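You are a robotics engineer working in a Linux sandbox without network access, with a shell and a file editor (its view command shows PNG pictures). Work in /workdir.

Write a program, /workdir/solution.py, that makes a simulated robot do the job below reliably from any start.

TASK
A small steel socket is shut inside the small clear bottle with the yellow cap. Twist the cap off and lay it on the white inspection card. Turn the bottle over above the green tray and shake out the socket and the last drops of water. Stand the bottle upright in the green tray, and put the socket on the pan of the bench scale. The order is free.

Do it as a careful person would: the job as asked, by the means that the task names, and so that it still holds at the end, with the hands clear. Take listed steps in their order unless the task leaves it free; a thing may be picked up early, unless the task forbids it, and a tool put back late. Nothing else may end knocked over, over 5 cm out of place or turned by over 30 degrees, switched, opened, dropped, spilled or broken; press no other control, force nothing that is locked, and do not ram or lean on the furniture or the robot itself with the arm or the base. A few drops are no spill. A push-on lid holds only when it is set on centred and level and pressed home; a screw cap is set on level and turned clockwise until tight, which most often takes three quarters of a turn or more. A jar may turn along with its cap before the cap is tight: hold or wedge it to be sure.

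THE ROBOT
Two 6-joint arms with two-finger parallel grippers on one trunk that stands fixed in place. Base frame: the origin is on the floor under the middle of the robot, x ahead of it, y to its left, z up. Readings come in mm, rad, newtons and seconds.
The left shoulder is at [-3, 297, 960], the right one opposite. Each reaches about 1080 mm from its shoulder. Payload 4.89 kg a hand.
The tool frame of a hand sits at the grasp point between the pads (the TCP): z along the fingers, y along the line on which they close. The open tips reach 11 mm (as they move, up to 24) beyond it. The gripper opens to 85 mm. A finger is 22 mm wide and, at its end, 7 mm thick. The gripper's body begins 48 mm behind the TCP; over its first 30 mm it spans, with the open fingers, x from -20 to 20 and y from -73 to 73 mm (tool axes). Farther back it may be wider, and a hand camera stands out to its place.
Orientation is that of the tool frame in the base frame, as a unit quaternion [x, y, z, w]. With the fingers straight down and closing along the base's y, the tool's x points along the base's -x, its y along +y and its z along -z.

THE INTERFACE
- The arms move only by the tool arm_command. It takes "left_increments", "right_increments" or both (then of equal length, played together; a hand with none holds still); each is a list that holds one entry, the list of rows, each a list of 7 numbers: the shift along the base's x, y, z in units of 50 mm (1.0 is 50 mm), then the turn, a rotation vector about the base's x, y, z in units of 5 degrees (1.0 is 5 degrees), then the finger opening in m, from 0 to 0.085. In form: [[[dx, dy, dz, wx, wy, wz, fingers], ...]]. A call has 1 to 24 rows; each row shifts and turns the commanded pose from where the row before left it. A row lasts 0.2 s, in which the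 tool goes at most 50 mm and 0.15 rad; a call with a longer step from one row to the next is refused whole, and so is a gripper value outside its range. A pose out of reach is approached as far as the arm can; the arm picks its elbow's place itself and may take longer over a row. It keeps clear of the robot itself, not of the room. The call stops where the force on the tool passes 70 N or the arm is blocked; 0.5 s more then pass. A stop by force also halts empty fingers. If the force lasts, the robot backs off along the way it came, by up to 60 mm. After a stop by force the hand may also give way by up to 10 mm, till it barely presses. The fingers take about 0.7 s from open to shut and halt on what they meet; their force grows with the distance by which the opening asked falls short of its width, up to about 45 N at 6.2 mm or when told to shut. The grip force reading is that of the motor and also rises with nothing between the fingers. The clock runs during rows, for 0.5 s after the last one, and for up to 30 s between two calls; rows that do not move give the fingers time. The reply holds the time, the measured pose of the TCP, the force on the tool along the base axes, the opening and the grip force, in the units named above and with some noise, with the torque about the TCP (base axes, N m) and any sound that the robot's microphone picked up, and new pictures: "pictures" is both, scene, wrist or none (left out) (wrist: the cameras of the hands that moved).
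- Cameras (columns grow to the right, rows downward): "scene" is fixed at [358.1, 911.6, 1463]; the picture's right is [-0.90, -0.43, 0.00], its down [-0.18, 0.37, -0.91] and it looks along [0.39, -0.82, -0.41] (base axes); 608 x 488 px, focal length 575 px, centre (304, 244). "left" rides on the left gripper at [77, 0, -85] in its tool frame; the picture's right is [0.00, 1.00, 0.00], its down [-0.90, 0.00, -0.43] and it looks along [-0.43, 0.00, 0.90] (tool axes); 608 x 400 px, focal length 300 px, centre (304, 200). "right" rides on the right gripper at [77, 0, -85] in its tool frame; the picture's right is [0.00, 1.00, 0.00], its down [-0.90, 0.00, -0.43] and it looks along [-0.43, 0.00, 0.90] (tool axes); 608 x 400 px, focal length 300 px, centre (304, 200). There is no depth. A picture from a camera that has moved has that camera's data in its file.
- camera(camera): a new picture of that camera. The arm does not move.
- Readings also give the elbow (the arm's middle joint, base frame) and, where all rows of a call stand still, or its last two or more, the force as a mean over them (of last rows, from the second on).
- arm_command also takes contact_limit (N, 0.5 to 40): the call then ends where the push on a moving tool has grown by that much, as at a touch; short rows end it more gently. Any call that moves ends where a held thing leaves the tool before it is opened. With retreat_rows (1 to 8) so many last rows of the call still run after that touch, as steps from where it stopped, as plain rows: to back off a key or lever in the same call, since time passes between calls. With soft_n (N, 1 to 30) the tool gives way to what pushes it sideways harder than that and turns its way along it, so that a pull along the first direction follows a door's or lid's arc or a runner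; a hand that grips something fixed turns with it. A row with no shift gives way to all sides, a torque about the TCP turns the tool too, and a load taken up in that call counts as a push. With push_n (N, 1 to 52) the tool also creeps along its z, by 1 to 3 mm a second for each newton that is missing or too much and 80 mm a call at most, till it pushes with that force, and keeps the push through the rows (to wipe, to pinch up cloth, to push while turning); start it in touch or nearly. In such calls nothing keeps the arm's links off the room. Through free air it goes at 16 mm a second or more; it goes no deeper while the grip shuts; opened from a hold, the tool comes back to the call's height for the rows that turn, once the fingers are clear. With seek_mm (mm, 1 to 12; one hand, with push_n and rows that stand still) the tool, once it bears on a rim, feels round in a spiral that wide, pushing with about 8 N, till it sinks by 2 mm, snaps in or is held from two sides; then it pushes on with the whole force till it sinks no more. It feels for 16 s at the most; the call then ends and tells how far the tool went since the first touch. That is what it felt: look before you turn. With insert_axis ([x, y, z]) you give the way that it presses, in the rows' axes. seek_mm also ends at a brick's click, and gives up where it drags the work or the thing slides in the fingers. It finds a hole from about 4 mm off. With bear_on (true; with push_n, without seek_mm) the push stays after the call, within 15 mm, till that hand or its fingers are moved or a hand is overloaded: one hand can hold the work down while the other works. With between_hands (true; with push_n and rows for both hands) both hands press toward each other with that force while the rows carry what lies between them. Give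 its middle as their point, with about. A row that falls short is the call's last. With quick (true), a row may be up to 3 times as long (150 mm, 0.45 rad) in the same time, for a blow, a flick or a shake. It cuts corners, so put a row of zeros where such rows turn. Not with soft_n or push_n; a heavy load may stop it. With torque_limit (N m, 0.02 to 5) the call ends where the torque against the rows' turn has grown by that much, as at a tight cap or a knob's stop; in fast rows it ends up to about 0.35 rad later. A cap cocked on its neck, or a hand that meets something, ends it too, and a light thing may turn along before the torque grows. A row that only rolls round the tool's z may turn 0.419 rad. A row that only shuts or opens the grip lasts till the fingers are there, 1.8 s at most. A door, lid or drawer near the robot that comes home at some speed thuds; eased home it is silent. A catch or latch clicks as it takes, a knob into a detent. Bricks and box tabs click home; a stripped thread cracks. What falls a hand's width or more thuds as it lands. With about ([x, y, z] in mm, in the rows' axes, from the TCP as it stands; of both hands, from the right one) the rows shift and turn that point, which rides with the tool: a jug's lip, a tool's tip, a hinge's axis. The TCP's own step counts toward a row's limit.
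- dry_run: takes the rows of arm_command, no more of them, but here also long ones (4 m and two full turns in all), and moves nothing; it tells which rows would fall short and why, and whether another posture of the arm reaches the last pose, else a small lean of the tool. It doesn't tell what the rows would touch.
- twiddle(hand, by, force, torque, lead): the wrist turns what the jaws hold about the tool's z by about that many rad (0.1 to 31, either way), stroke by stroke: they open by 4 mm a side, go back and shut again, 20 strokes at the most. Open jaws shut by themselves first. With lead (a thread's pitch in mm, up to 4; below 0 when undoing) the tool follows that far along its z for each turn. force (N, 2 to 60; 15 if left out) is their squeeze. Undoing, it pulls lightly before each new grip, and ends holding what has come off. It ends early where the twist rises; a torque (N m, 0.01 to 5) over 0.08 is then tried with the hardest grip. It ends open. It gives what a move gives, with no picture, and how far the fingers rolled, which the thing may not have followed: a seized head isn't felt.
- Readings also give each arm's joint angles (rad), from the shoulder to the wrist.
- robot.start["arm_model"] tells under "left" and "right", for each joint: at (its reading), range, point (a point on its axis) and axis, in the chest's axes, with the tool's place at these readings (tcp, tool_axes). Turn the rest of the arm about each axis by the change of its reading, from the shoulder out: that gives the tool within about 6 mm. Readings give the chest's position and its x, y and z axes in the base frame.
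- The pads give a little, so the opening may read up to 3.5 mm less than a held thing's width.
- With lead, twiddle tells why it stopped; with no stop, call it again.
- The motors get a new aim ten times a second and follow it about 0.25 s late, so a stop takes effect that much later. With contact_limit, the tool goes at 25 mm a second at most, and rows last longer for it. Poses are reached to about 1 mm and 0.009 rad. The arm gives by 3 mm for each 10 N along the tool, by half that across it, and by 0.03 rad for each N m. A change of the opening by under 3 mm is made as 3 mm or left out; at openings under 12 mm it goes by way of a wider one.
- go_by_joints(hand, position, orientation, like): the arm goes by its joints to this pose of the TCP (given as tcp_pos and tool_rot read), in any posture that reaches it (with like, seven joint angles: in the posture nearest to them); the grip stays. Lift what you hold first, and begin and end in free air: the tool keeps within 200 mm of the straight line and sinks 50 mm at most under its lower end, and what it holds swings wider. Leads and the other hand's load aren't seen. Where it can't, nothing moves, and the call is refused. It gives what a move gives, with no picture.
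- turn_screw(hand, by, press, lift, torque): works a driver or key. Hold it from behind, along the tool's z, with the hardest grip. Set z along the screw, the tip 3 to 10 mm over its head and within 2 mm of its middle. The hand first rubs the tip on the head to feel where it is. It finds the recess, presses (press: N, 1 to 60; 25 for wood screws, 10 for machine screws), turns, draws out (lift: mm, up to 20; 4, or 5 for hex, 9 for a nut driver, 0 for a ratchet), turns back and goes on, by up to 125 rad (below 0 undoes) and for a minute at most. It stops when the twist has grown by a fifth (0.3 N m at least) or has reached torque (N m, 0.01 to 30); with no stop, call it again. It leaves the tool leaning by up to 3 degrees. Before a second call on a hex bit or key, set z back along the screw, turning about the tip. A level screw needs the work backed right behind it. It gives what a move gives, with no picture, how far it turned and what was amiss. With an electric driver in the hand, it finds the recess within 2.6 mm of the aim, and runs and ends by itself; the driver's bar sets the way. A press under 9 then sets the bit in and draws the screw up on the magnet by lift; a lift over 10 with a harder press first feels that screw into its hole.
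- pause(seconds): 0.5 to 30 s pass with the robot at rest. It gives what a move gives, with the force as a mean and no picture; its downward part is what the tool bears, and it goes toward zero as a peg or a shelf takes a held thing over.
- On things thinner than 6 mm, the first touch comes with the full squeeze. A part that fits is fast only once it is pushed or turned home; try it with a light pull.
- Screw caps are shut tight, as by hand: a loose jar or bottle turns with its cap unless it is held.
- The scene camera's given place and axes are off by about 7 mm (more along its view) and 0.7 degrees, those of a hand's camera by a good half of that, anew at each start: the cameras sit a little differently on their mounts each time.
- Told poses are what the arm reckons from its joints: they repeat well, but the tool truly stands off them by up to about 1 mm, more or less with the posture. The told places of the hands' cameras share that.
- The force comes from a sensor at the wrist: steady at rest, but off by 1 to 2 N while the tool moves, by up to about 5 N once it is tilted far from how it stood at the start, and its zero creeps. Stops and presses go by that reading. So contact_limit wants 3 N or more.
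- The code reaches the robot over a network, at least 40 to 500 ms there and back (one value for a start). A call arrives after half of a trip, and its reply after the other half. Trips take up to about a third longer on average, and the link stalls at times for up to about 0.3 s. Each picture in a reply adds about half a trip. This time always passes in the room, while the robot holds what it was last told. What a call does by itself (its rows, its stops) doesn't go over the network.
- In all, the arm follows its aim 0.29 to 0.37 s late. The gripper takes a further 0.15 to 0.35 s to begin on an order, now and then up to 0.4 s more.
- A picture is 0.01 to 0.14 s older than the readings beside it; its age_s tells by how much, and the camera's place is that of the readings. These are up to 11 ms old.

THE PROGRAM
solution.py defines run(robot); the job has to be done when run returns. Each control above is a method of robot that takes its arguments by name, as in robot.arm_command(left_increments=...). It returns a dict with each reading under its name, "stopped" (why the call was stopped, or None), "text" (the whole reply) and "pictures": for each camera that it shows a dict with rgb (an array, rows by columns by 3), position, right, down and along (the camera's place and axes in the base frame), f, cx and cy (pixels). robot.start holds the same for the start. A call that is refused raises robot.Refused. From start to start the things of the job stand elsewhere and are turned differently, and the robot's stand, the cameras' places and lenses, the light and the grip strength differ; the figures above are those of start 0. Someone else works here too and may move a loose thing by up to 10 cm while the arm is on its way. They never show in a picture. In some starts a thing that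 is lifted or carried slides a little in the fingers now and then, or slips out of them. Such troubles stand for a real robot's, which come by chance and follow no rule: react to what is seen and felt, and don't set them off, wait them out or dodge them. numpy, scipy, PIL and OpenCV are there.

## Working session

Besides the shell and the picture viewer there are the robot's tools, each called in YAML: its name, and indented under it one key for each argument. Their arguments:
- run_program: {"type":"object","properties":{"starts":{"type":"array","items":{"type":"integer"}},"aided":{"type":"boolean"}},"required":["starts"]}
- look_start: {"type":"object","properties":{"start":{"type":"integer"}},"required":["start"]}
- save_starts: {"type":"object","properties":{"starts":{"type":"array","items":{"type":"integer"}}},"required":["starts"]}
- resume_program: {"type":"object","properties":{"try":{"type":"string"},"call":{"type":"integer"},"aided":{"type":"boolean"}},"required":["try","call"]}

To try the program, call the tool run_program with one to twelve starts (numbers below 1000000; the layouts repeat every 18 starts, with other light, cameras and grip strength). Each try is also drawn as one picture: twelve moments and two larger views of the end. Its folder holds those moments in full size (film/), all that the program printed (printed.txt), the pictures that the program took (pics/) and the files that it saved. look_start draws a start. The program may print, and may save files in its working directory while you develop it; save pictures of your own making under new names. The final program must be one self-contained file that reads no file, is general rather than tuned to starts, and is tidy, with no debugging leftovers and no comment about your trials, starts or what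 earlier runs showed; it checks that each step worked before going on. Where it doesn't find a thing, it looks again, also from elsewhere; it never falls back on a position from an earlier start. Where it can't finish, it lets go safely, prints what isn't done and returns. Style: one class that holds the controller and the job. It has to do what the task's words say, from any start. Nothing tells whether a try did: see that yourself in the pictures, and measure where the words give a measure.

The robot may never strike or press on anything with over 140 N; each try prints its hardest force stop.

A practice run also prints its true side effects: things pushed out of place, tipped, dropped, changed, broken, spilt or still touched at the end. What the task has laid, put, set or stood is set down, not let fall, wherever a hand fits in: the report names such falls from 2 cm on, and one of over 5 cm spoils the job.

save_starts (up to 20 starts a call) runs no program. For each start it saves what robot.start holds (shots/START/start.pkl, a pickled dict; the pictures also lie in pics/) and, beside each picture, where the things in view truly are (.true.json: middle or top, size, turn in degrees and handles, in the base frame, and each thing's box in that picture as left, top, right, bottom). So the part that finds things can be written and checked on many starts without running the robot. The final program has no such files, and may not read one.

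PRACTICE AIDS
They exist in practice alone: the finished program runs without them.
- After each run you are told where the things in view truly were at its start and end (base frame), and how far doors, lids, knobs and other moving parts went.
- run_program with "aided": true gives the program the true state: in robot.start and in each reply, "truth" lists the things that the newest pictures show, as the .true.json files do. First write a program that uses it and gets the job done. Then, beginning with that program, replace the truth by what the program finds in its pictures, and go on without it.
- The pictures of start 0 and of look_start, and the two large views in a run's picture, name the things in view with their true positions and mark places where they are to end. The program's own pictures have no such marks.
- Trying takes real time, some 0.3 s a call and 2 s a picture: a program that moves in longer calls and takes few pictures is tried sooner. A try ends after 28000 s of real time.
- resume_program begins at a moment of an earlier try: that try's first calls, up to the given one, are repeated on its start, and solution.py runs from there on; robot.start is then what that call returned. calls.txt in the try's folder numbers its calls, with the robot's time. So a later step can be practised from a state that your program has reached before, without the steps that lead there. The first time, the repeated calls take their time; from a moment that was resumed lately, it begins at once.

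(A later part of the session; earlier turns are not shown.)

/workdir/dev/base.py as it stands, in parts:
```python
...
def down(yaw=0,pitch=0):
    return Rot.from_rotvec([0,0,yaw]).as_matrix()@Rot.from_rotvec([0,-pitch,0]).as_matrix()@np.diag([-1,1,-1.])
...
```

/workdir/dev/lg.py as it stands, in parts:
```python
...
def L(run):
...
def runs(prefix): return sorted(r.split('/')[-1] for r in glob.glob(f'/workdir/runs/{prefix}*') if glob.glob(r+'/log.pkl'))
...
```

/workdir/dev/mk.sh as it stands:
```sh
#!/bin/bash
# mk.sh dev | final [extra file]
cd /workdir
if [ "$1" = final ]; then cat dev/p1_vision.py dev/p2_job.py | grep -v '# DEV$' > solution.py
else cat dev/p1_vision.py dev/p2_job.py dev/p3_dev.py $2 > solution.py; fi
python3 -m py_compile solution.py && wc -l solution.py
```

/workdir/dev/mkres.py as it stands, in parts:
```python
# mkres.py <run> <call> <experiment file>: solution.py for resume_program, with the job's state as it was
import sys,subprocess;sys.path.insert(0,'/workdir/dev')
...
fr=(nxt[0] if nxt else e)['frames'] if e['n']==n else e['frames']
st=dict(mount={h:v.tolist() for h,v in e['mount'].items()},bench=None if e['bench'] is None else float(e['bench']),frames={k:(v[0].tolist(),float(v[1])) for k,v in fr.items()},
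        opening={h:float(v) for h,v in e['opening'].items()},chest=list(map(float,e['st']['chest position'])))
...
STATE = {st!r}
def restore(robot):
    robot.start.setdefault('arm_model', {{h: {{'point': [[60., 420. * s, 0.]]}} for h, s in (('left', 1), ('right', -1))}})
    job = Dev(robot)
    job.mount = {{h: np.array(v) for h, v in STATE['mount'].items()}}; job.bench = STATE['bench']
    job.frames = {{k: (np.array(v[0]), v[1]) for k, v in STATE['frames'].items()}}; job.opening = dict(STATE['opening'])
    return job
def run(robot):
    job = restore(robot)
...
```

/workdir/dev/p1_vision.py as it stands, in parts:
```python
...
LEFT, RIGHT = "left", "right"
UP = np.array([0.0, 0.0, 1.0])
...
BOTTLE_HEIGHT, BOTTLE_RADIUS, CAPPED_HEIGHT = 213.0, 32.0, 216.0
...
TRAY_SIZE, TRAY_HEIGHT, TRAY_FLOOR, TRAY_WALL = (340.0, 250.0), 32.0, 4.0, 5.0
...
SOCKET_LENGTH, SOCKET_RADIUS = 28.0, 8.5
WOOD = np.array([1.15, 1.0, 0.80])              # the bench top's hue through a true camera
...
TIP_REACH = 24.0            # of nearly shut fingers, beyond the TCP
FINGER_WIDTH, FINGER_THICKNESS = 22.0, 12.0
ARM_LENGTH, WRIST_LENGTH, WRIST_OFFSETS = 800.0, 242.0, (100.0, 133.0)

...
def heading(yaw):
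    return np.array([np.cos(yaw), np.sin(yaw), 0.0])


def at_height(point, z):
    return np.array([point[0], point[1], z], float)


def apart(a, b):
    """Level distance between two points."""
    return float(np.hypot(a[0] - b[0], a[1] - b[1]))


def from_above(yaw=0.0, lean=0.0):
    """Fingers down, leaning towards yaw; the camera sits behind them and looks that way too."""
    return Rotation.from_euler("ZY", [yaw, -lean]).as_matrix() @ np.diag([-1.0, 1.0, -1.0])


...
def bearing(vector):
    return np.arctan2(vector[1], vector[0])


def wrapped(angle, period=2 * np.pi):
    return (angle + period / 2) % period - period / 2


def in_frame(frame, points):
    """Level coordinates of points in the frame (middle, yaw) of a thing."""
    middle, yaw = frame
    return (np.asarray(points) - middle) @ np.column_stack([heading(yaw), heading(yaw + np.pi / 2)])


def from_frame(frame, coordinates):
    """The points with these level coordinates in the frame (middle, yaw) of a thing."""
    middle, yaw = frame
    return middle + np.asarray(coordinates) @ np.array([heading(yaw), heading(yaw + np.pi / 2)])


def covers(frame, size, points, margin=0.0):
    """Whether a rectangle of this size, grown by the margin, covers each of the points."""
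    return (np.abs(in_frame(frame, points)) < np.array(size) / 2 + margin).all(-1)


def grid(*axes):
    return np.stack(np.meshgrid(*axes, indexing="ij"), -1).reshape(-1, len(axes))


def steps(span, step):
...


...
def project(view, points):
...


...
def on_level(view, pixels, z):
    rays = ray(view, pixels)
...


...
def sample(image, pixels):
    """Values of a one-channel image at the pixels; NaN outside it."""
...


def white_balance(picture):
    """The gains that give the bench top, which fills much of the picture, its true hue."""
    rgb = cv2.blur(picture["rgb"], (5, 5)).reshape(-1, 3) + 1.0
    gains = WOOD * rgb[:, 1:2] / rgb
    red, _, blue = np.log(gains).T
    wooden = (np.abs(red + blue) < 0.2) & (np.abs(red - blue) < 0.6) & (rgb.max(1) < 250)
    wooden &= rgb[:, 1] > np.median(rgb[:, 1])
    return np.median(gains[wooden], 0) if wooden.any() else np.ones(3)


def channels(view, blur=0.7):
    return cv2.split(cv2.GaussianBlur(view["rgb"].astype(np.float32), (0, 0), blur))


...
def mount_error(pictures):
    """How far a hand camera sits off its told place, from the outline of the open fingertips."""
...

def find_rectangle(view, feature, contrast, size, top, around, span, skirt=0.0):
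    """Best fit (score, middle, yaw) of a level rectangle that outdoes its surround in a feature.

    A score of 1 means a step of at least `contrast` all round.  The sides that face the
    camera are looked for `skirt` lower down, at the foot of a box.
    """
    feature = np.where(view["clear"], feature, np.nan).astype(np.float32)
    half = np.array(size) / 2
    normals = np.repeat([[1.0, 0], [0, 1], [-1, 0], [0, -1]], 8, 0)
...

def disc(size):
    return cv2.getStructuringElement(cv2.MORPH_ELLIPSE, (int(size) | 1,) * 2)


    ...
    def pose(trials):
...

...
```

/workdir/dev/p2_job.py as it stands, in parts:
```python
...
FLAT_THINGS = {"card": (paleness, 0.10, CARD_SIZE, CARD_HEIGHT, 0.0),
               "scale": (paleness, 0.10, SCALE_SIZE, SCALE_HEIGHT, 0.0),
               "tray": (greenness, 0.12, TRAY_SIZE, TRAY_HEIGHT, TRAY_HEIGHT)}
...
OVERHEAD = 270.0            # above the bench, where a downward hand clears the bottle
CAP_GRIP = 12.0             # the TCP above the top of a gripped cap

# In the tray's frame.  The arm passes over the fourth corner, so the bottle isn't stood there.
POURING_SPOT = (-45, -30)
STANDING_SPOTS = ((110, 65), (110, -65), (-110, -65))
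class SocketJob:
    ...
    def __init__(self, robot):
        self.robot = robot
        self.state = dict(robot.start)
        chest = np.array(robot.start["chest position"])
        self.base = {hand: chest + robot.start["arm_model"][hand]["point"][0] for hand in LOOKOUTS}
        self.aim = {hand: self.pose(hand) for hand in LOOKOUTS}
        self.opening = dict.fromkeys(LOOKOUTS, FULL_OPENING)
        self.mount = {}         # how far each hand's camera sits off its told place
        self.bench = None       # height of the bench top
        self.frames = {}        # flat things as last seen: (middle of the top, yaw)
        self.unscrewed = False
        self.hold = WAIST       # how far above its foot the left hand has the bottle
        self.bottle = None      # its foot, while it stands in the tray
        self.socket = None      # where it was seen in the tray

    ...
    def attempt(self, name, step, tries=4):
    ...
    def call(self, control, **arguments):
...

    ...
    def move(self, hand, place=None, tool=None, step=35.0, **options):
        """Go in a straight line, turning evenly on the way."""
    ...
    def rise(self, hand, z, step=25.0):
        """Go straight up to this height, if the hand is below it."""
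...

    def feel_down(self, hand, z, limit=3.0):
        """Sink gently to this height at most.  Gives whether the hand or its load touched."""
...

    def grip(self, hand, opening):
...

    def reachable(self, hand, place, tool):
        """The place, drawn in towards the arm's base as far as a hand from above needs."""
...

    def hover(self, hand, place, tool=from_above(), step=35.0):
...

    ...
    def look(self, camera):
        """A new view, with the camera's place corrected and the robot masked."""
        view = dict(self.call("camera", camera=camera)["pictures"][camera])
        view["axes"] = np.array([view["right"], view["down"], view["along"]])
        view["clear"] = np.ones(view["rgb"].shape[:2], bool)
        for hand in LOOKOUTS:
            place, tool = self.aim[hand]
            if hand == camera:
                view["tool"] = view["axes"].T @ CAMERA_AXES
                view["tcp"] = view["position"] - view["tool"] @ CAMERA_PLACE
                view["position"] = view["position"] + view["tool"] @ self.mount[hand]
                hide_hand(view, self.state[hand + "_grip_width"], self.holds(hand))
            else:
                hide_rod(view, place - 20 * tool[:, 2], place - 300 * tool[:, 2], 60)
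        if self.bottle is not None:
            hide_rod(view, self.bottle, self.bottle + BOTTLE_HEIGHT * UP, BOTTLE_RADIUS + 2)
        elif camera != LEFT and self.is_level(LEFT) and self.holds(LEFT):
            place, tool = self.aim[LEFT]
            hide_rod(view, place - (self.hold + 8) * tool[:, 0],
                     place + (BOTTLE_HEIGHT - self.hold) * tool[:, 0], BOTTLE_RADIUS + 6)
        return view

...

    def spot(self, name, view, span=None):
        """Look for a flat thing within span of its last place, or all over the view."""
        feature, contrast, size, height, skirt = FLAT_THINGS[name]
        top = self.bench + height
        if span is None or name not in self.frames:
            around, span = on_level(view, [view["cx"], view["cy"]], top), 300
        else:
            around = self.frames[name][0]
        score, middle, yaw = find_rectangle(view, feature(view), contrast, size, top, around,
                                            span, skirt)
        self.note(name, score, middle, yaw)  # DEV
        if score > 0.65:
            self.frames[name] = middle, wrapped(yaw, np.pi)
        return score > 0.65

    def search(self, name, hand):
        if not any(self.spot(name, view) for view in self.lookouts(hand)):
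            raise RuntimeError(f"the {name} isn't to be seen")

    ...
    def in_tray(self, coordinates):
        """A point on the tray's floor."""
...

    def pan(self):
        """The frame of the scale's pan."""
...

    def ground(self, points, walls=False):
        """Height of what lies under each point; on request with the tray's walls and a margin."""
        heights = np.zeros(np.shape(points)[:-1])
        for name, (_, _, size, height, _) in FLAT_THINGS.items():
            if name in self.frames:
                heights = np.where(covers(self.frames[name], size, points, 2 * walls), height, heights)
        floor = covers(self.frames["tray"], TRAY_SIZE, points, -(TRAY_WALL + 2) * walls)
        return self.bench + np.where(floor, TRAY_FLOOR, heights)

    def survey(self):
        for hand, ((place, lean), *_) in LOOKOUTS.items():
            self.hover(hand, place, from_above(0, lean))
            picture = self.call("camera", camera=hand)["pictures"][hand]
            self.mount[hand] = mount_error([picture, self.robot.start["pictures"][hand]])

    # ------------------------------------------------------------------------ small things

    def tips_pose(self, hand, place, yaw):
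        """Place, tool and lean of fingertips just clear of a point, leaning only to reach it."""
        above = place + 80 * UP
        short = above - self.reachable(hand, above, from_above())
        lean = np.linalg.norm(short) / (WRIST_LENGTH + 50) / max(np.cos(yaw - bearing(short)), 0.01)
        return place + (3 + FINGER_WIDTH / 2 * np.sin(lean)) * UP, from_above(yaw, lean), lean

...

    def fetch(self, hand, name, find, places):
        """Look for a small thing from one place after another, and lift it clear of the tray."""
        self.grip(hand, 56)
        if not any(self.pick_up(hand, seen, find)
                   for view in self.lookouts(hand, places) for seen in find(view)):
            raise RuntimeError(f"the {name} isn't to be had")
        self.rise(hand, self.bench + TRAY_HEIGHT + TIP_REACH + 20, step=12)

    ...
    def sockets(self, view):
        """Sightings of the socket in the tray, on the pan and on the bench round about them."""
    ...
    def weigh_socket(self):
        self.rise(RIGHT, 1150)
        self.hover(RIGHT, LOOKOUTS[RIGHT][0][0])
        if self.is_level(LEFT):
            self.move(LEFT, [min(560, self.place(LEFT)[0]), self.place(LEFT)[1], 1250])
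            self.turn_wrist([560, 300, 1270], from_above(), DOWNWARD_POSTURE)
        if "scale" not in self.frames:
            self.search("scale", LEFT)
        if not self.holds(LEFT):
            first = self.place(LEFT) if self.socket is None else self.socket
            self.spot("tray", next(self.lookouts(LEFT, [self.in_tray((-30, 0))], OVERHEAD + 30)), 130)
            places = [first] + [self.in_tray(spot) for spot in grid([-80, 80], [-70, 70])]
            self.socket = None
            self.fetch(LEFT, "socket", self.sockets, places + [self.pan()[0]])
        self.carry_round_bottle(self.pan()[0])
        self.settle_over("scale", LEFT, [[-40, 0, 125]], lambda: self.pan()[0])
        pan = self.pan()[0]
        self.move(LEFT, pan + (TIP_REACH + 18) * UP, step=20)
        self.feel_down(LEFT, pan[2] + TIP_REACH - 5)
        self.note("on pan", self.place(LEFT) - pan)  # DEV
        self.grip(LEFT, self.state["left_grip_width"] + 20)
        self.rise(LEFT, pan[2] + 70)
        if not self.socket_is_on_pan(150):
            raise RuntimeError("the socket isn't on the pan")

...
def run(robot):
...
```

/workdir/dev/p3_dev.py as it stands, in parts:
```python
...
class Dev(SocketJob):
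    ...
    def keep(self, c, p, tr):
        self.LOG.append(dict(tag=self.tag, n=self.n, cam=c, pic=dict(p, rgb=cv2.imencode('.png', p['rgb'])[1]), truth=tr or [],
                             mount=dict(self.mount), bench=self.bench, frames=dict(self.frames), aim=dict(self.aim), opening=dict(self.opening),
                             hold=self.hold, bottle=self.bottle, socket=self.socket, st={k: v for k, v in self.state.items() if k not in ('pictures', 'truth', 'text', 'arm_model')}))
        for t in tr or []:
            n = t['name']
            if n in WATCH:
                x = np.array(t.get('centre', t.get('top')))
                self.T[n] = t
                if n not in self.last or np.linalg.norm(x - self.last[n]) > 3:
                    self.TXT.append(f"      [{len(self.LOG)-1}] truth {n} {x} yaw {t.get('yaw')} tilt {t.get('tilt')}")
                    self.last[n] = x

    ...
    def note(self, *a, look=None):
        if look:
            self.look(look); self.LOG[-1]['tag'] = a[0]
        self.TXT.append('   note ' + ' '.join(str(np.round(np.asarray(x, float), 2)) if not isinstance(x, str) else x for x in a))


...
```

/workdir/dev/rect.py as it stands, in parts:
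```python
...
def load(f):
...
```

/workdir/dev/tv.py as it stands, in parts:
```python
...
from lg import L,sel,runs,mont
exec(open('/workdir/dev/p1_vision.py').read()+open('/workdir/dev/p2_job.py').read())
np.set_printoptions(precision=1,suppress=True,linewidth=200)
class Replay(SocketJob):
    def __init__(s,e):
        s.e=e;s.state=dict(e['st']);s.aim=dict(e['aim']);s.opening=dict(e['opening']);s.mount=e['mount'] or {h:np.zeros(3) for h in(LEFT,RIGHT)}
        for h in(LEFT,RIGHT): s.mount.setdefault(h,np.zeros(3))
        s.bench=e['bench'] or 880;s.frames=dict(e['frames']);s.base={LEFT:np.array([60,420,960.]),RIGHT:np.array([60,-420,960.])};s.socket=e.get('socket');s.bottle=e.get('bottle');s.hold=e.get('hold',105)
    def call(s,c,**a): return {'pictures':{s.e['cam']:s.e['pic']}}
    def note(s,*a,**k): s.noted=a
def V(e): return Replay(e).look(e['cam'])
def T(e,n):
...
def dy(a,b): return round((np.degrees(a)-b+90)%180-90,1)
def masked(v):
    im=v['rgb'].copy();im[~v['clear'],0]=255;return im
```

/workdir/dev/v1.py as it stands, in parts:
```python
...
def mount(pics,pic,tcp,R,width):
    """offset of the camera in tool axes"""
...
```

```bash
cd /workdir/dev; python3 - <<'E'
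s=open('p1_vision.py').read()
old=s[s.index('def white_balance'):s.index('def channels(')]
new='''def white_balance(picture):
    """The gains that give the bench top, the commonest bright hue in view, its true colour."""
    rgb = cv2.blur(picture["rgb"], (5, 5)).reshape(-1, 3) + 1.0
    gains = np.log(WOOD * rgb[:, 1:2] / rgb)[:, ::2]
    usable = (rgb[:, 1] > 100) & (rgb.max(1) < 250) & (np.abs(gains.sum(1)) < 0.25)
    counts, red, blue = np.histogram2d(*gains.T, bins=81, range=[[-0.4, 0.4]] * 2,
                                       weights=usable * rgb[:, 1] ** 2)
    row, column = np.unravel_index(cv2.GaussianBlur(counts, (0, 0), 3).argmax(), counts.shape)
    return np.exp([red[row], 0, blue[column]])


'''
s=s.replace(old,new)
old=s[s.index('def find_rectangle'):s.index('def disc(')]
new='''def find_rectangle(view, feature, contrast, size, skirt, frame, span):
    """Best fit (score, frame) of a level rectangle that outdoes its surround in a feature.

    It is looked for within `span` of the given frame.  With a span of 0 the frame is only
    adjusted, to whichever sides are in view.  A score of 1 means a step of at least
    `contrast` all round.  Sides that face the camera are looked for `skirt` lower down.
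    """
    feature = np.where(view["clear"], feature(view), np.nan).astype(np.float32)
    normals = np.repeat([[1.0, 0], [0, 1], [-1, 0], [0, -1]], 10, 0)
    outline = (normals + np.tile(np.linspace(-0.85, 0.85, 10), 4)[:, None] * normals[:, ::-1])
    outline *= np.array(size) / 2
    middle, top, yaw = frame[0][:2], frame[0][2], frame[1]
    stages = [(span, 8, 90, 4.5, 8), (10, 2, 5, 1.25, 4), (3, 0.75, 1.5, 0.5, 2)]
    for reach, step, sweep, turn, gap in stages if span else stages[1:]:
        places = middle + grid(steps(reach, step), steps(reach, step))
        yaws = yaw + np.radians(steps(sweep, turn))
        scores = np.empty((len(yaws), len(places)))
        for row, trial in enumerate(yaws):
            spin = Rotation.from_rotvec(trial * UP).as_matrix()[:2, :2]
            edge, out = places[:, None] + outline @ spin.T, normals @ spin.T
            facing = ((view["position"][:2] - edge) * out).sum(-1, keepdims=True) > 0
            inner, outer = (sample(feature, project(view, np.concatenate(
                [edge + shift * out, top - skirt * facing], -1))) for shift in (-gap, gap))
            evidence = np.tanh(2 * (inner - outer) / contrast)
            seen = np.isfinite(evidence).sum(1)
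            scores[row] = np.nansum(evidence, 1) / (0.6 * seen + 0.4 * len(outline))
        if step == 2:
            score = scores.max()
        if not span:
            scores -= 0.004 * np.linalg.norm(places - middle, axis=1) + np.abs(yaws - yaw)[:, None]
        rows, columns = np.nonzero(scores >= scores.max() - 0.02 * (step < 8))
        middle, yaw = places[columns].mean(0), yaws[rows].mean()
    return score, (at_height(middle, top), wrapped(yaw, np.pi))


'''
s=s.replace(old,new)
s=s.replace("rows, columns = np.nonzero(scores >= scores.max() - 0.02 * (step < 8))","best = scores >= scores.max() - 0.02 if step < 8 else scores.argmax() == np.arange(scores.size)\n        rows, columns = np.nonzero(best.reshape(scores.shape))")
open('p1_vision.py','w').write(s)

s=open('p2_job.py').read()
s=s.replace('''        self.bench = None       # height''','''        self.balance = {}       # and the gains that take out its colour cast
        self.bench = None       # height''')
s=s.replace('''        view["axes"] = np.array([view["right"], view["down"], view["along"]])
''','''        view["rgb"] = np.maximum(view["rgb"] * self.balance[camera], view["rgb"] * (view["rgb"] > 250))
        view["axes"] = np.array([view["right"], view["down"], view["along"]])
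''')
s=s.replace('''            self.mount[hand] = mount_error([picture, self.robot.start["pictures"][hand]])
''','''            self.mount[hand] = mount_error([picture, self.robot.start["pictures"][hand]])
            self.balance[hand] = white_balance(picture)
''')
old=s[s.index('    def spot(self'):s.index('    def search(self')]
new='''    def spot(self, name, view, span=None):
        """Look for a flat thing within span of its last place, or all over the view."""
        feature, contrast, size, height, skirt = FLAT_THINGS[name]
        frame = self.frames.get(name)
        if span is None or frame is None:
            frame, span = (on_level(view, [view["cx"], view["cy"]], self.bench + height), 0.0), 300
        score, frame = find_rectangle(view, feature, contrast, size, skirt, frame, span)
        self.note(name, score, *frame)  # DEV
        if score > 0.65 or span == 0:
            self.frames[name] = frame
        return score > 0.65

'''
s=s.replace(old,new)
old=s[s.index('    def ground(self'):s.index('    def survey(self')]
new='''    def ground(self, points):
        """Height of what lies under each point."""
        heights = np.zeros(np.shape(points)[:-1])
        for name, (_, _, size, height, _) in FLAT_THINGS.items():
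            if name in self.frames:
                heights = np.where(covers(self.frames[name], size, points), height, heights)
        floor = covers(self.frames["tray"], TRAY_SIZE, points, -TRAY_WALL)
        return self.bench + np.where(floor, TRAY_FLOOR, heights)

'''
s=s.replace(old,new)
old=s[s.index('    def tips_pose(self'):s.index('    def fetch(self')]
new='''    def has_room(self, hand, tips, tool, opening, margin):
        """Whether the hand gets its fingertips to a place, clear of all edges and the bottle."""
        half = [FINGER_WIDTH / 2 + margin, opening / 2 + FINGER_THICKNESS + margin, TRAY_HEIGHT]
        fingers = tips + (grid(steps(1, 0.25), steps(1, 0.1), [0, -0.5, -1]) * half) @ tool.T
        place = tips - TIP_REACH * tool[:, 2]
        return ((self.ground(fingers) < fingers[:, 2] + 2).all()
                and all(apart(self.reachable(hand, point, tool), point) < 1
                        for point in (place, place - 50 * tool[:, 2]))
                and (self.bottle is None or all(
                    apart(place + tool @ part, self.bottle) > BOTTLE_RADIUS + radius + 2 * margin
                    for part, radius in HAND_PARTS)))

    def plan_grip(self, hand, place, yaw, length, width):
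        """The best (fingertips' place, tool, opening) to pinch a small thing.

        Where the fingers have no room, it is a pose to set them shut on top of the thing.
        """
        options = grid(np.radians(np.arange(-180, 180, 15)), LEANS, steps(8, 4), [10, 6, 4], [5, 2])
        skew, lean, shift, gap, margin = options.T
        turn = np.abs(wrapped(yaw + skew))
        cost = (6 * np.abs(np.sin(2 * skew)) + 3 * np.abs(np.sin(skew)) + 0.3 * turn + 10 * lean
                + 0.2 * np.abs(shift) - 0.3 * gap - 0.6 * margin)
        for skew, lean, shift, gap, margin in options[turn < 2.4][np.argsort(cost[turn < 2.4])]:
            opening = length * abs(np.sin(skew)) + width * abs(np.cos(skew)) + 2 * gap
            tips = place + shift * heading(yaw + skew) + (3 + FINGER_WIDTH / 2 * np.sin(lean)) * UP
            if self.has_room(hand, tips, from_above(yaw + skew, lean), opening, margin):
                return tips, from_above(yaw + skew, lean), opening
        tray = self.frames["tray"]
        room = np.array(TRAY_SIZE) / 2 - TRAY_WALL - [FINGER_WIDTH / 2 + 3, FINGER_THICKNESS + 3]
        tips = self.in_tray(np.clip(in_frame(tray, place), -room, room)) + SOCKET_RADIUS * UP
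        for lean, turn in grid(LEANS, [0, np.pi / 2, -np.pi / 2]):
            tool = from_above(tray[1] + turn, lean)
            if covers(tray, TRAY_SIZE, place) and self.has_room(hand, tips, tool, 0, 1):
                return tips, tool, 0
        raise RuntimeError("there's no room for the fingers")

    def draw_out(self, hand, place, yaw):
        """Press on a thing in a corner of the tray, and slide or roll it away from the walls."""
        tray = self.frames["tray"]
        way = from_frame(tray, -np.sign(in_frame(tray, place))) - tray[0]
        along = heading(yaw) * (heading(yaw) @ way)
        self.move(hand, self.place(hand) + 10 * way + 10 * along, step=2, push_n=4)
        self.aim[hand] = self.pose(hand)[0], self.aim[hand][1]

    def pick_up(self, hand, seen, find):
        """Come down over a small thing, looking anew at each height.  Gives whether it is held."""
        self.rise(hand, self.bench + OVERHEAD)
        for height in (OVERHEAD, 120, 70, 70, 70):
            tips, tool, opening = self.plan_grip(hand, *seen)
            place = tips + height * tool[:, 2] / tool[2, 2]
            if height == 70 and np.linalg.norm(place - self.place(hand)) < 4:
                break
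            self.hover(hand, place, tool)
            view = self.look(hand)
            self.spot("tray", view, 0)
            near = [other for other in find(view) if apart(other[0], seen[0]) < 40]
            if not near:
                return False
            seen = near[0]
            self.note("seen", *seen)  # DEV
        self.grip(hand, opening)
        self.move(hand, tips - (TIP_REACH + TRAY_HEIGHT) * tool[:, 2], tool)
        place = tips - TIP_REACH * tool[:, 2]
        touched = self.move(hand, place, step=1.2, contact_limit=3)
        self.note("tips", self.place(hand) - place, opening, tool[2, 2], look=hand)  # DEV
        if opening == 0:
            self.draw_out(hand, *seen[:2])
        elif np.linalg.norm(self.place(hand) - place) < 4:
            self.move(hand, self.place(hand) + 2 * touched * UP)
            if 10 < self.grip(hand, 0) < 35:
                return True
            self.grip(hand, opening)
        self.move(hand, self.place(hand) - 50 * tool[:, 2])
        self.grip(hand, 56)
        return False

'''
s=s.replace(old,new)
s=s.replace('''CAP_GRIP = 12.0 ''','''LEANS = (0.0, 0.15, 0.3, 0.45)      # of a downward hand, to reach far or to clear the bottle
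CAP_GRIP = 12.0 ''')
s=s.replace("POURING_SPOT = (-45, -30)","POURING_SPOT = (-15, -50)")
s=s.replace("[self.in_tray((-30, 0))], OVERHEAD + 30)","[self.in_tray((-100, 0))], OVERHEAD + 30)")
open('p2_job.py','w').write(s)
s=open('p1_vision.py').read()
s=s.replace('''ARM_LENGTH, WRIST''','''HAND_PARTS = (([0, 0, 0], 12), ([0, 45, -55], 25), ([0, -45, -55], 25),     # as balls
              ([0, 0, -85], 50), ([70, 0, -85], 35))
ARM_LENGTH, WRIST''')
open('p1_vision.py','w').write(s)
s=open('tv.py').read()
s=s.replace("    def call(s,c,**a)","        s.balance=e.get('balance') or BAL(e['run'])\n    def call(s,c,**a)")
s=s.replace("class Replay","""import pickle,functools
@functools.cache
def BAL(run):
    P=pickle.load(open('/tmp/surv.pkl','rb'));n=run.split('start')[1]
    return {h:white_balance(P[n,h]) if (n,h) in P else np.ones(3) for h in(LEFT,RIGHT)}
class Replay""")
s=s.replace("def masked(v):\n    im=v['rgb'].copy()","def U(v): return np.clip(v['rgb'],0,255).astype(np.uint8)\ndef masked(v):\n    im=U(v)")
open('tv.py','w').write(s)
s=open('p3_dev.py').read()
s=s.replace("mount=dict(self.mount),","mount=dict(self.mount), balance=dict(self.balance),")
s=s.replace("            self.look(look); self.LOG","            self.call('camera', camera=look); self.LOG")
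open('p3_dev.py','w').write(s)
s=open('mkres.py').read()
s=s.replace("st=dict(mount=","from tv import BAL\nst=dict(balance={h:v.tolist() for h,v in (e.get('balance') or BAL(run)).items()},bottle=None if e.get('bottle') is None else e['bottle'].tolist(),hold=float(e.get('hold',105)),mount=")
s=s.replace("    return job\n","    job.balance = {{h: np.array(v) for h, v in STATE['balance'].items()}}; job.hold = STATE['hold']\n    job.bottle = STATE['bottle'] and np.array(STATE['bottle'])\n    return job\n")
open('mkres.py','w').write(s)
E
sed -i 's#/tmp/surv.pkl#/workdir/dev/surv.pkl#' tv.py; cp /tmp/surv.pkl surv.pkl
cat > t10.py <<'E'
from tv import *
import sys
for r in runs(sys.argv[1]):
  fr=None;out=[]
  for i,e in enumerate(L(r)):
    if e['cam']!='left' or not e['tag'].startswith('pick_up'): continue
    s=T(e,'10 mm socket');t=e['T'].get('green finished parts tray')
    if s is None or t is None: continue
    true=(np.array(t['centre'],float),wrapped(np.radians(t['yaw']),np.pi))
    R=Replay(e);v=V(e)
    if fr is None or len(out)%4==0: fr=R.frames['tray'];out.append(in_frame(fr,s)-in_frame(true,s));pos=in_frame(true,s)
    R.frames['tray']=fr;t0=time.time();R.spot('tray',v,0);fr=R.frames['tray'];t1=time.time()
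    out.append(in_frame(fr,s)-in_frame(true,s))
    f=R.sockets(v);t2=time.time()
    if len(out)==4:
        p=R.plan_grip(LEFT,*f[0]);print(r,pos,*out,'plan',round(p[2]),round(np.degrees(bearing(-p[1][:,0]))),p[1][2,2].round(2),np.round([t1-t0,t2-t1,time.time()-t2],2).tolist());break
E
python3 t10.py 022
```

```text
022_start10 [-131.  -48.] [ 4.2 -0.4] [0.5 0.6] [-0.7  0.5] [0.3 0. ] plan 29 77 -1.0 [0.04, 0.29, 0.01]
022_start13 [-147.9   22.9] [2.4 4.1] [-1.8  4.8] [-3.   3.6] [-1.5  4.1] plan 29 25 -1.0 [0.04, 0.28, 0.03]
022_start14 [-76.7 -17.3] [4.2 0.4] [1.5 1.4] [1.5 1.2] [ 0.1 -1.4] plan 37 52 -1.0 [0.04, 0.34, 0.0]
022_start18 [-55.  80.] [3.2 2.2] [3.9 1.8] [1.7 0.8] [0.6 1.4] plan 37 -50 -1.0 [0.03, 0.27, 0.0]
022_start21 [-146.4   65.9] [ 5.6 -0.6] [ 0.5 -0.7] [1.1 1.9] [-0.6 -0.4] plan 53 2 -1.0 [0.04, 0.31, 0.36]
022_start23 [-109.8   79.2] [2.7 0.9] [-0.5  1.2] [-0.6  2.1] [-0.2  0.5] plan 37 -71 -1.0 [0.03, 0.35, 0.0]
022_start24 [-33.   1.] [-4. -2.] [-3.1 -2. ] [-1.  -1.4] [ 3.8 -1.4] plan 37 6 -1.0 [0.05, 0.38, 0.0]
022_start25 [-76.7   7.4] [-1.  -0.5] [-0.5 -1.2] [-0.1 -0.5] [-1.8  1.4] plan 37 79 -1.0 [0.04, 0.26, 0.0]
022_start26 [-67.4 104.5] [-0.5 -1.2] [-0.   0.3] [0.9 0.2] [-0.8  0.9] plan 49 81 -1.0 [0.04, 0.26, 0.35]
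022_start27 [-106.   51.] [0.1 1.9] [2.4 0. ] [-0.8  0.2] [ 0.5 -0.9] plan 37 -52 -1.0 [0.05, 0.42, 0.0]
022_start7 [-119.3   29.8] [-1.8 -3.4] [-2.2 -0.6] [-2.5  1.4] [-2.  -3.3] plan 37 -87 -1.0 [0.03, 0.33, 0.0]
022_start8 [-45.  -36.1] [-0.6  3.2] [-2.6 -2.4] [-2.4  0.3] [-2.8 -2.1] plan 37 -82 -1.0 [0.05, 0.4, 0.0]
```

```bash
cd /workdir; grep -A5 "note tips" runs/022_start26/log.txt | cut -c1-140; for s in 7 13 14 18 23 24 25 27; do grep -A3 "note tips" runs/022_start$s/log.txt | grep -o "w [0-9.]*" | tr '\n' ' '; echo; done
```

```text
   note tips [0. 0. 0.] 31.67 -1.0
186 311.4 pick_up/fetch left [674.1 431.3 910.6] w 31.9 F [-0.3, -0.3, 0.3]  
187 313.0 grip/pick_up left [674.1 431.3 910.5] w 15.1 F [-0.4, -0.3, 0.2]  
188 314.5 rise/fetch left [674.1 431.4 955.2] w 0.0 F [-0.5, 0.1, -0.6] stopped in row 4 (left hand): the held thing left the tool; the comm
189 315.7 rise/fetch left [674.2 431.4 955.1] w 0.0 F [-0.6, -0.2, -0.4]  
190 316.6 hover/weigh_socket right [ 599.8 -340.1 1280.1] w 56.1 F [-0.6, 0.0, 0.2]  
--
   note tips [0. 0. 0.] 37.0 -1.0
208 344.1 pick_up/fetch left [728.6 401.7 910.7] w 36.8 F [-0.3, -0.1, 0.5]  
209 345.9 grip/pick_up left [728.6 401.7 910.6] w 17.2 F [-0.2, -0.1, 0.6]  
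210 347.4 rise/fetch left [728.2 401.8 955.6] w 17.2 F [0.0, 0.2, -0.5]  
211 349.6 hover/carry_round_bottle left [675.1 247.8 955.8] w 17.2 F [-0.5, 0.1, -0.3]  
212 352.3 hover/carry_round_bottle left [738.9  35.7 955.7] w 17.2 F [-0.1, 0.0, -0.4]  
w 36.8 w 17.2 w 17.2 
w 37.1 w 17.1 w 17.1 
w 37.2 w 17.2 w 17.2 
w 37.2 w 17.6 w 17.6 
w 37.1 w 17.3 w 17.3 
w 37.1 w 17.3 w 17.3 
w 37.2 w 17.1 w 17.1 
w 37.2 w 15.3 w 15.3 
```

```bash
cd /workdir/dev; tail -12 ../runs/022_start7/log.txt | cut -c1-120; cat > x4.py <<'E'
def experiment(job):
    L_ = LEFT
    def truth():
        job.call('camera', camera=L_); return np.array(job.T['10 mm socket']['centre'])
    def take():
        job.fetch(L_, 'socket', job.sockets, [job.pan()[0]])
    def put(p, yaw):
        job.rise(L_, job.bench + OVERHEAD); tool = from_above(yaw)
        job.hover(L_, at_height(p, job.bench + OVERHEAD), tool); job.hover(L_, p + 45 * UP, tool)
        job.feel_down(L_, p[2] + 20); job.grip(L_, job.state['left_grip_width'] + 8); job.rise(L_, p[2] + 70)
    def shove(a, b, yaw):
        tool = from_above(yaw); job.grip(L_, 0)
        job.hover(L_, a + 70 * UP, tool); job.hover(L_, a + 28 * UP, tool, step=10)
        job.move(L_, b + 28 * UP, step=2, contact_limit=3); job.move(L_, job.place(L_) + 3 * heading(bearing(a - b))); job.rise(L_, a[2] + 70)
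    T = job.in_tray; ty = job.frames['tray'][1]
    def diag():
        put(T((-125, -80)), ty - np.pi / 4); shove(T((-108, -63)), T((-138, -93)), ty - np.pi / 4)
    def along():
        put(T((-115, 85)), ty); shove(T((-115, 60)), T((-115, 96)), ty); shove(T((-80, 105)), T((-125, 105)), ty)
    def foot():
        d = heading(bearing(T((0, 0)) - job.bottle)); put(at_height(job.bottle + 95 * d, T((0, 0))[2]), wrapped(bearing(d) + np.pi / 2, np.pi))
        y = wrapped(bearing(-d)); tool = from_above(y, .45); job.grip(L_, 0); b = at_height(job.bottle, T((0, 0))[2] + 32)
        job.hover(L_, b + 140 * d + 40 * UP, tool); job.hover(L_, b + 140 * d, tool, step=10); job.move(L_, b + 76 * d, step=2, contact_limit=3); job.move(L_, b + 100 * d); job.rise(L_, 1000)
    def bench():
        put(at_height(T((-30, -150)), job.bench), 0.4)
    def bench2():
        put(at_height(job.pan()[0] + [-10, -115, 0], job.bench), -1.0)
    for f in (diag, along, foot, bench, bench2):
        try:
            take(); f()
        except RuntimeError as e:
            print('setup', f.__name__, e)
        job.grip(L_, 56); job.rise(L_, 1150)
        s = truth(); t = job.state['time']; job.note('EXP ' + f.__name__)
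        print(f.__name__, s, in_frame(job.frames['tray'], s), job.T['10 mm socket']['yaw'], 'bottle', apart(s, job.bottle))
        job.socket = s if f not in (bench, bench2) else None
        ok = job.attempt('weigh', job.weigh_socket, 2)
        print('  ->', ok, truth(), round(job.state['time'] - t), job.T['green finished parts tray']['centre'])
E
python3 mkres.py 022_start7 201 x4.py; python3 lint.py | grep undef
```

```text
      [76] truth 10 mm socket [738.  40. 906.] yaw -91.0 tilt 90
   note scale 0.91 [720.4  40.8 898.4] -0.02
196 327.9 hover/socket_is_on_pan left [ 698.1   41.  1168.4] w 37.6 F [0.0, 0.4, 0.0]  
   note scale 0.97 [721.8  41.2 898.4] -0.01
198 330.6 grip/confirm left [ 698.2   41.  1168. ] w 84.8 F [0.1, 0.3, -0.1]  
199 331.6 rise/confirm left [ 698.1   40.7 1179.6] w 84.8 F [0.2, 0.2, -0.5]  
200 334.0 hover/confirm left [ 806.   269.8 1184.8] w 84.8 F [0.1, 0.0, 0.0]  
   note standing 0.61 [893.8 259.  885.1]
202 337.0 hover/cap_is_on_card right [ 636.1 -146.1 1052.3] w 56.0 F [-1.1, -0.1, 0.4]  
   note card 1.0 [ 635.6 -146.3  882.4] -0.47
204 339.3 rise/confirm right [ 635.7 -145.9 1149.9] w 56.0 F [-0.5, 0.5, 0.2]  
   note final
1180 solution.py
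picture call 201 bottle_stands/confirm {'left': 85.0, 'right': 56.0} ['tray', 'card', 'scale']
undefined set()
```

resume_program:
  try: "022_start7"
  call: 201
  aided: true

```text
start 7: the program ran to its end; ended at 1345 s after 563 calls; force stops 0; side effects: none; picture: runs/023_start7/film.png
truly, at the start (base frame, mm): water bottle middle [720.0, -370.0, 986.0], turned 0.0 degrees; card top [634.0, -145.0, 882.0], turned 58.0 degrees; green finished parts tray middle [774.0, 305.0, 896.0], turned -173.0 degrees; green finished parts tray inside top [774.0, 305.0, 884.0], turned -173.0 degrees; 10 mm socket middle [720.0, -370.0, 898.0], turned 0.0 degrees; bench scale pan top [738.0, 40.0, 898.0], turned -90.0 degrees; lid middle [720.0, -370.0, 1090.0], turned 0.0 degrees; bench scale tare button middle [634.0, -15.0, 899.0], slid to -0.0 (shut 0.0, open 2.0); bench scale middle [720.0, 40.0, 889.0], turned -90.0 degrees; inspection card middle [634.0, -145.0, 881.0], turned -28.0 degrees
truly, at the end (base frame, mm): water bottle middle [891.0, 263.0, 990.0], turned 50.0 degrees; card top [634.0, -145.0, 882.0], turned 58.0 degrees; green finished parts tray middle [770.0, 313.0, 896.0], turned -174.0 degrees; green finished parts tray inside top [770.0, 313.0, 884.0], turned -174.0 degrees; 10 mm socket middle [728.0, -77.0, 888.0], turned -148.0 degrees; bench scale pan top [738.0, 40.0, 898.0], turned -90.0 degrees; turned blank middle [670.0, 560.0, 926.0], turned 0.0 degrees; turned blank middle [670.0, 675.0, 926.0], turned 0.0 degrees; lid middle [634.0, -146.0, 889.0], turned 180.0 degrees; inspection card middle [634.0, -145.0, 881.0], turned -28.0 degrees; blue blank tray middle [770.0, 620.0, 896.0], turned 0.0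 degrees
truly, parts that move: bench scale tare button slides from 0 (shut) to 2 (open) mm: -0 at the start, -0 to -0 on the way, -0 at the end; left workbench drawer slides from 0 (shut) to 385 (open) mm: 0 at the start, 0 to 0 on the way, 0 at the end
diag [635. 184. 892.] [-150.6 -107.5] -137.0 bottle 270.32080234857165
  -> True [736.  43. 906.] 104 [773.0, 305.0, 896.0]
along [608. 402. 892.] [-148.3  111.8] -86.0 bottle 321.54169493758656
Trying to weigh: the left hand stopped: it fell short of its aim
  -> True [739.  40. 906.] 144 [771.0, 307.0, 896.0]
setup foot the socket isn't to be had
foot [739.  40. 906.] [ -57.3 -266.4] 0.0 bottle 267.6523392530593
  -> True [742.  44. 906.] 165 [771.0, 307.0, 896.0]
bench [762. 158. 888.] [ -27.8 -151.1] 113.0 bottle 166.15897949358396
Trying to weigh: the left hand lost what it held
  -> True [740.  41. 906.] 96 [770.0, 313.0, 896.0]
bench2 [728. -77. 888.] [ -82.2 -387.3] -148.0 bottle 373.8272513582115
Trying to weigh: the socket isn't to be had
Trying to weigh: the socket isn't to be had
  -> False [728. -77. 888.] 166 [770.0, 313.0, 896.0]
```

```bash
cd /workdir; grep -v "note seen\|note tray\|note scale\|hover/lookouts\|water bottle\|truth lid\|truth card" runs/023_start7/log.txt | awk '/EXP diag/{f=1} f' | grep -v "hover/\|rise/\|socket_is_on" | cut -c1-150 | head -120
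```

```text
   note EXP diag
37 395.3 grip/fetch left [ 672.9  296.1 1180.9] w 56.4 F [0.1, 0.1, -0.3]  
46 410.7 grip/pick_up left [637.2 184.4 963.6] w 0.0 F [0.3, 0.1, 0.6]  
47 411.6 pick_up/fetch left [637.4 184.4 949.5] w 0.0 F [0.3, 0.1, 0.3]  
48 417.3 pick_up/fetch left [637.7 184.2 923.4] w 0.0 F [0.1, 0.3, 0.9] stopped in row 24 (left hand): the force on the tool changed by as much as was
   note tips [-0.  -0.1  6.5] 0.0 -1.0
50 419.9 draw_out/pick_up left [644.6 197.4 923.1] w 0.0 F [-0.6, -1.5, 4.9]  
51 421.1 pick_up/fetch left [644.3 198.  971.5] w 0.0 F [0.1, 0.0, -0.1]  
52 422.9 grip/pick_up left [644.3 197.9 971.5] w 56.0 F [0.0, 0.1, 0.1]  
      [13] truth 10 mm socket [642. 198. 892.] yaw -137.0 tilt 90
62 440.9 grip/pick_up left [643.  198.4 961.4] w 0.0 F [0.1, 0.0, 0.1]  
63 441.9 pick_up/fetch left [643.9 197.8 947.3] w 0.0 F [0.0, 0.4, 0.2]  
64 447.1 pick_up/fetch left [644.2 197.9 923.3] w 0.0 F [0.0, 0.0, 1.1] stopped in row 23 (left hand): the force on the tool changed by as much as was
   note tips [0.9 0.  6.4] 0.0 -1.0
66 449.8 draw_out/pick_up left [650.5 210.2 923.3] w 0.0 F [-0.1, -1.2, 3.0]  
67 450.9 pick_up/fetch left [650.7 210.1 972.3] w 0.0 F [0.1, 0.1, -0.4]  
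68 452.9 grip/pick_up left [650.8 210.1 972.2] w 56.0 F [0.4, 0.2, -0.2]  
      [18] truth 10 mm socket [649. 210. 892.] yaw -138.0 tilt 90
78 466.4 grip/pick_up left [655.7 204.9 956.1] w 36.8 F [0.3, -0.2, 0.5]  
79 467.4 pick_up/fetch left [653.1 207.2 941.9] w 36.8 F [0.1, -0.1, 0.0]  
80 472.9 pick_up/fetch left [653.2 206.8 913.4] w 36.8 F [0.5, 0.2, 0.2]  
81 474.3 pick_up/fetch left [653.4 206.8 910.4] w 36.8 F [0.4, 0.5, 0.4]  
   note tips [0. 0. 0.] 37.0 -1.0
83 475.5 pick_up/fetch left [653.4 206.8 910.4] w 36.8 F [0.2, 0.2, 0.4]  
84 477.1 grip/pick_up left [653.4 206.8 910.4] w 17.2 F [0.2, 0.4, 0.4]  
      [23] truth 10 mm socket [ 695.   42. 1003.] yaw -89.0 tilt 90
89 485.2 weigh_socket/experiment left [741.   41.5 938.8] w 16.8 F [-0.4, 0.4, -0.2]  
90 488.8 feel_down/weigh_socket left [740.9  41.6 924.6] w 16.8 F [0.2, -0.2, 0.7] stopped in row 15 (left hand): the force on the tool changed by as 
91 490.0 feel_down/weigh_socket left [740.9  41.6 924.6] w 16.8 F [-0.1, -0.2, 0.5]  
   note on pan [ 0.6  0.8 26.2]
92 491.6 grip/weigh_socket left [740.9  41.6 924.6] w 37.2 F [0.4, -0.1, 0.2]  
      [24] truth 10 mm socket [736.  43. 906.] yaw -89.0 tilt 90
97 497.0 grip/fetch left [ 700.5   41.  1048.2] w 56.4 F [0.1, 0.0, -0.1]  
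107 508.3 grip/pick_up left [734.8  45.8 971.6] w 37.2 F [-0.1, 0.0, 0.7]  
108 509.3 pick_up/fetch left [734.8  43.  957.3] w 37.2 F [0.2, -0.1, 0.2]  
109 514.9 pick_up/fetch left [734.8  42.9 928. ] w 37.2 F [0.2, -0.1, 0.3]  
110 516.2 pick_up/fetch left [734.9  42.9 925.2] w 37.2 F [-0.1, 0.3, 0.7]  
   note tips [0. 0. 0.] 37.0 -1.0
112 517.5 pick_up/fetch left [734.9  42.9 925.2] w 37.2 F [-0.1, 0.2, 0.3]  
113 519.0 grip/pick_up left [734.9  42.9 925.2] w 17.2 F [0.0, 0.2, 0.4]  
118 531.7 feel_down/put left [644.7 379.7 910.9] w 17.2 F [-0.1, -0.1, 0.7] stopped in row 16 (left hand): the force on the tool changed by as much as
119 532.9 feel_down/put left [644.8 379.7 910.9] w 17.2 F [-0.2, -0.2, 0.3]  
120 534.4 grip/put left [644.8 379.7 910.9] w 25.6 F [-0.2, -0.2, 0.1]  
122 537.6 grip/shove left [644.6 379.6 954.4] w 0.0 F [0.0, 0.0, -0.4]  
125 545.0 shove/along left [643.3 389.5 912.5] w 0.0 F [0.6, -1.3, 0.5]  
126 546.0 shove/along left [643.1 387.6 912.5] w 0.0 F [0.5, -0.1, 0.0]  
128 548.4 grip/shove left [642.9 387.5 954.7] w 0.0 F [-0.2, 0.0, 0.0]  
131 556.7 shove/along left [633.3 398.3 912.9] w 0.0 F [0.8, 0.2, 0.4]  
132 557.7 shove/along left [635.5 398.5 912.7] w 0.0 F [0.3, 0.1, 0.2]  
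134 560.8 grip/experiment left [635.6 398.2 954.6] w 56.4 F [0.0, -0.1, -0.2]  
      [31] truth green finished parts tray [771. 308. 896.] yaw -174.0 tilt 0
      [31] truth 10 mm socket [608. 402. 892.] yaw -86.0 tilt 90
   note EXP along
140 568.4 grip/fetch left [ 669.4  296.7 1180.9] w 56.4 F [0.1, 0.1, 0.5]  
149 585.1 grip/pick_up left [612.8 398.3 963.4] w 0.0 F [0.0, 0.4, 0.2]  
150 586.1 pick_up/fetch left [614.2 397.1 949.1] w 0.0 F [0.2, -0.1, 0.6]  
151 591.7 pick_up/fetch left [614.4 397.2 923. ] w 0.0 F [0.3, 0.2, 1.2] stopped in row 24 (left hand): the force on the tool changed by as much as wa
   note tips [1.2 0.4 6.1] 0.0 -1.0
153 595.1 draw_out/pick_up left [635.4 389.1 918.6] w 0.0 F [-0.1, 0.0, 0.4]  
154 596.2 pick_up/fetch left [635.6 389.2 968.3] w 0.0 F [0.0, -0.3, -0.2]  
155 598.0 grip/pick_up left [635.7 389.1 968.3] w 56.4 F [0.0, -0.3, -0.1]  
      [38] truth 10 mm socket [618. 402. 892.] yaw -84.0 tilt 90
165 616.5 grip/pick_up left [621.  398.2 963.1] w 0.0 F [0.3, 0.1, 0.5]  
166 617.4 pick_up/fetch left [620.9 397.2 949.4] w 0.0 F [0.0, 0.2, 0.3]  
167 622.7 pick_up/fetch left [621.4 397.1 924.7] w 0.0 F [0.1, 0.2, 1.0] stopped in row 23 (left hand): the force on the tool changed by as much as wa
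   note tips [ 0.5 -0.5  7.8] 0.0 -1.0
169 626.1 draw_out/pick_up left [642.1 388.5 916.2] w 0.0 F [0.0, 0.3, 0.3]  
      [43] truth 10 mm socket [627. 402. 892.] yaw -83.0 tilt 90
174 634.1 grip/fetch left [ 672.3  297.4 1180.2] w 56.4 F [0.3, 0.3, 0.0]  
183 650.2 grip/pick_up left [628.7 401.  963.5] w 0.0 F [0.2, 0.0, 0.1]  
184 651.1 pick_up/fetch left [629.9 399.5 949.4] w 0.0 F [0.2, -0.1, 0.2]  
185 656.5 pick_up/fetch left [629.6 399.6 925. ] w 0.0 F [-0.1, 0.4, 0.7] stopped in row 23 (left hand): the force on the tool changed by as much as w
   note tips [-0.   0.3  8.1] 0.0 -1.0
187 659.6 draw_out/pick_up left [649.9 391.8 924.7] w 0.0 F [-0.7, 0.5, 3.2]  
188 660.8 pick_up/fetch left [650.4 391.4 973.3] w 0.0 F [0.4, 0.0, -0.2]  
189 662.8 grip/pick_up left [650.4 391.4 973.2] w 56.8 F [0.3, -0.2, 0.0]  
      [49] truth 10 mm socket [647. 396. 892.] yaw -83.0 tilt 90
199 677.2 grip/pick_up left [647.6 394.1 956.1] w 48.4 F [0.6, 0.0, 0.3]  
200 678.2 pick_up/fetch left [647.4 394.2 942.4] w 48.4 F [0.2, 0.4, 0.1]  
201 683.8 pick_up/fetch left [647.8 394.  913. ] w 48.4 F [0.2, 0.2, 0.7]  
202 685.2 pick_up/fetch left [647.6 394.  910.4] w 48.4 F [0.4, -0.1, 0.5]  
   note tips [0. 0. 0.] 48.0 -1.0
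204 686.4 pick_up/fetch left [647.6 394.  910.5] w 48.4 F [0.3, -0.1, 0.4]  
205 688.1 grip/pick_up left [647.7 394.  910.6] w 28.0 F [0.2, 0.3, 0.5]  
      [54] truth 10 mm socket [ 699.   40. 1004.] yaw 0.0 tilt 90
210 697.7 weigh_socket/experiment left [741.   39.9 938.3] w 28.0 F [0.1, 0.2, 0.2]  
211 701.5 feel_down/weigh_socket left [741.1  40.3 924.5] w 28.0 F [0.3, 0.1, 0.7] stopped in row 16 (left hand): the force on the tool changed by as 
212 702.7 feel_down/weigh_socket left [741.1  40.3 924.5] w 28.0 F [0.3, 0.1, 0.5]  
   note on pan [ 0.9 -0.4 26.1]
213 704.2 grip/weigh_socket left [741.1  40.3 924.5] w 48.4 F [0.4, 0.0, 0.3]  
      [55] truth 10 mm socket [739.  40. 906.] yaw 0.0 tilt 90
218 709.7 grip/fetch left [ 699.8   40.5 1048.2] w 56.4 F [0.0, 0.0, -0.2]  
263 810.3 grip/experiment left [740.   41.2 971.9] w 56.4 F [0.6, 0.1, 0.0]  
   note EXP foot
269 819.7 grip/fetch left [ 674.4  301.  1181.4] w 56.4 F [0.4, 0.2, -0.3]  
326 943.0 grip/pick_up left [741.4  39.1 967.8] w 37.2 F [0.1, 0.1, 0.2]  
327 948.6 pick_up/fetch left [741.5  39.4 955.1] w 37.2 F [0.2, 0.2, 0.5]  
328 949.8 pick_up/fetch left [741.3  39.4 954.5] w 37.2 F [0.0, 0.2, 0.2]  
329 955.4 pick_up/fetch left [741.4  39.3 925.3] w 37.2 F [0.0, 0.6, 0.1]  
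330 956.8 pick_up/fetch left [741.6  39.3 922.5] w 37.2 F [0.1, 0.1, 0.4]  
   note tips [0. 0. 0.] 37.0 -1.0
332 958.0 pick_up/fetch left [741.6  39.3 922.6] w 37.2 F [0.2, 0.2, 0.4]  
333 959.8 grip/pick_up left [741.3  39.4 922.6] w 15.2 F [1.5, 0.5, 2.4]  
      [100] truth 10 mm socket [ 701.   40. 1004.] yaw 91.0 tilt 90
338 968.8 weigh_socket/experiment left [744.3  39.6 936.7] w 15.2 F [0.0, 0.2, 0.2]  
339 972.6 feel_down/weigh_socket left [744.5  39.5 922.8] w 15.2 F [0.3, 0.4, 0.9] stopped in row 16 (left hand): the force on the tool changed by as 
340 973.8 feel_down/weigh_socket left [744.5  39.6 922.8] w 15.2 F [0.5, 0.4, 0.4]  
   note on pan [ 4.4 -1.4 24.4]
341 975.4 grip/weigh_socket left [744.6  39.6 922.8] w 35.2 F [0.5, 0.4, 0.1]  
      [101] truth 10 mm socket [742.  44. 906.] yaw 91.0 tilt 90
346 980.9 grip/fetch left [ 699.5   41.  1048.6] w 56.0 F [0.6, 0.6, 0.1]  
356 991.9 grip/pick_up left [740.6  45.7 971.1] w 36.8 F [0.2, 0.4, 0.3]  
357 992.9 pick_up/fetch left [740.9  44.  957.3] w 36.8 F [0.1, 0.5, 0.7]  
358 998.5 pick_up/fetch left [740.7  44.  928.2] w 36.8 F [0.3, 0.3, 0.5]  
359 999.9 pick_up/fetch left [740.7  44.  924.7] w 36.8 F [0.5, 0.1, 0.5]  
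   note tips [0. 0. 0.] 37.0 -1.0
361 1001.0 pick_up/fetch left [740.7  44.  924.8] w 36.8 F [0.4, 0.3, 0.4]  
362 1002.8 grip/pick_up left [740.7  44.  924.8] w 17.2 F [0.1, 0.2, 0.5]  
367 1014.8 feel_down/put left [759.3 158.9 904.6] w 15.2 F [0.3, 0.2, 1.1] stopped in row 19 (left hand): the force on the tool changed by as much as 
368 1016.0 feel_down/put left [759.3 158.9 904.6] w 15.2 F [0.3, 0.3, 0.8]  
```

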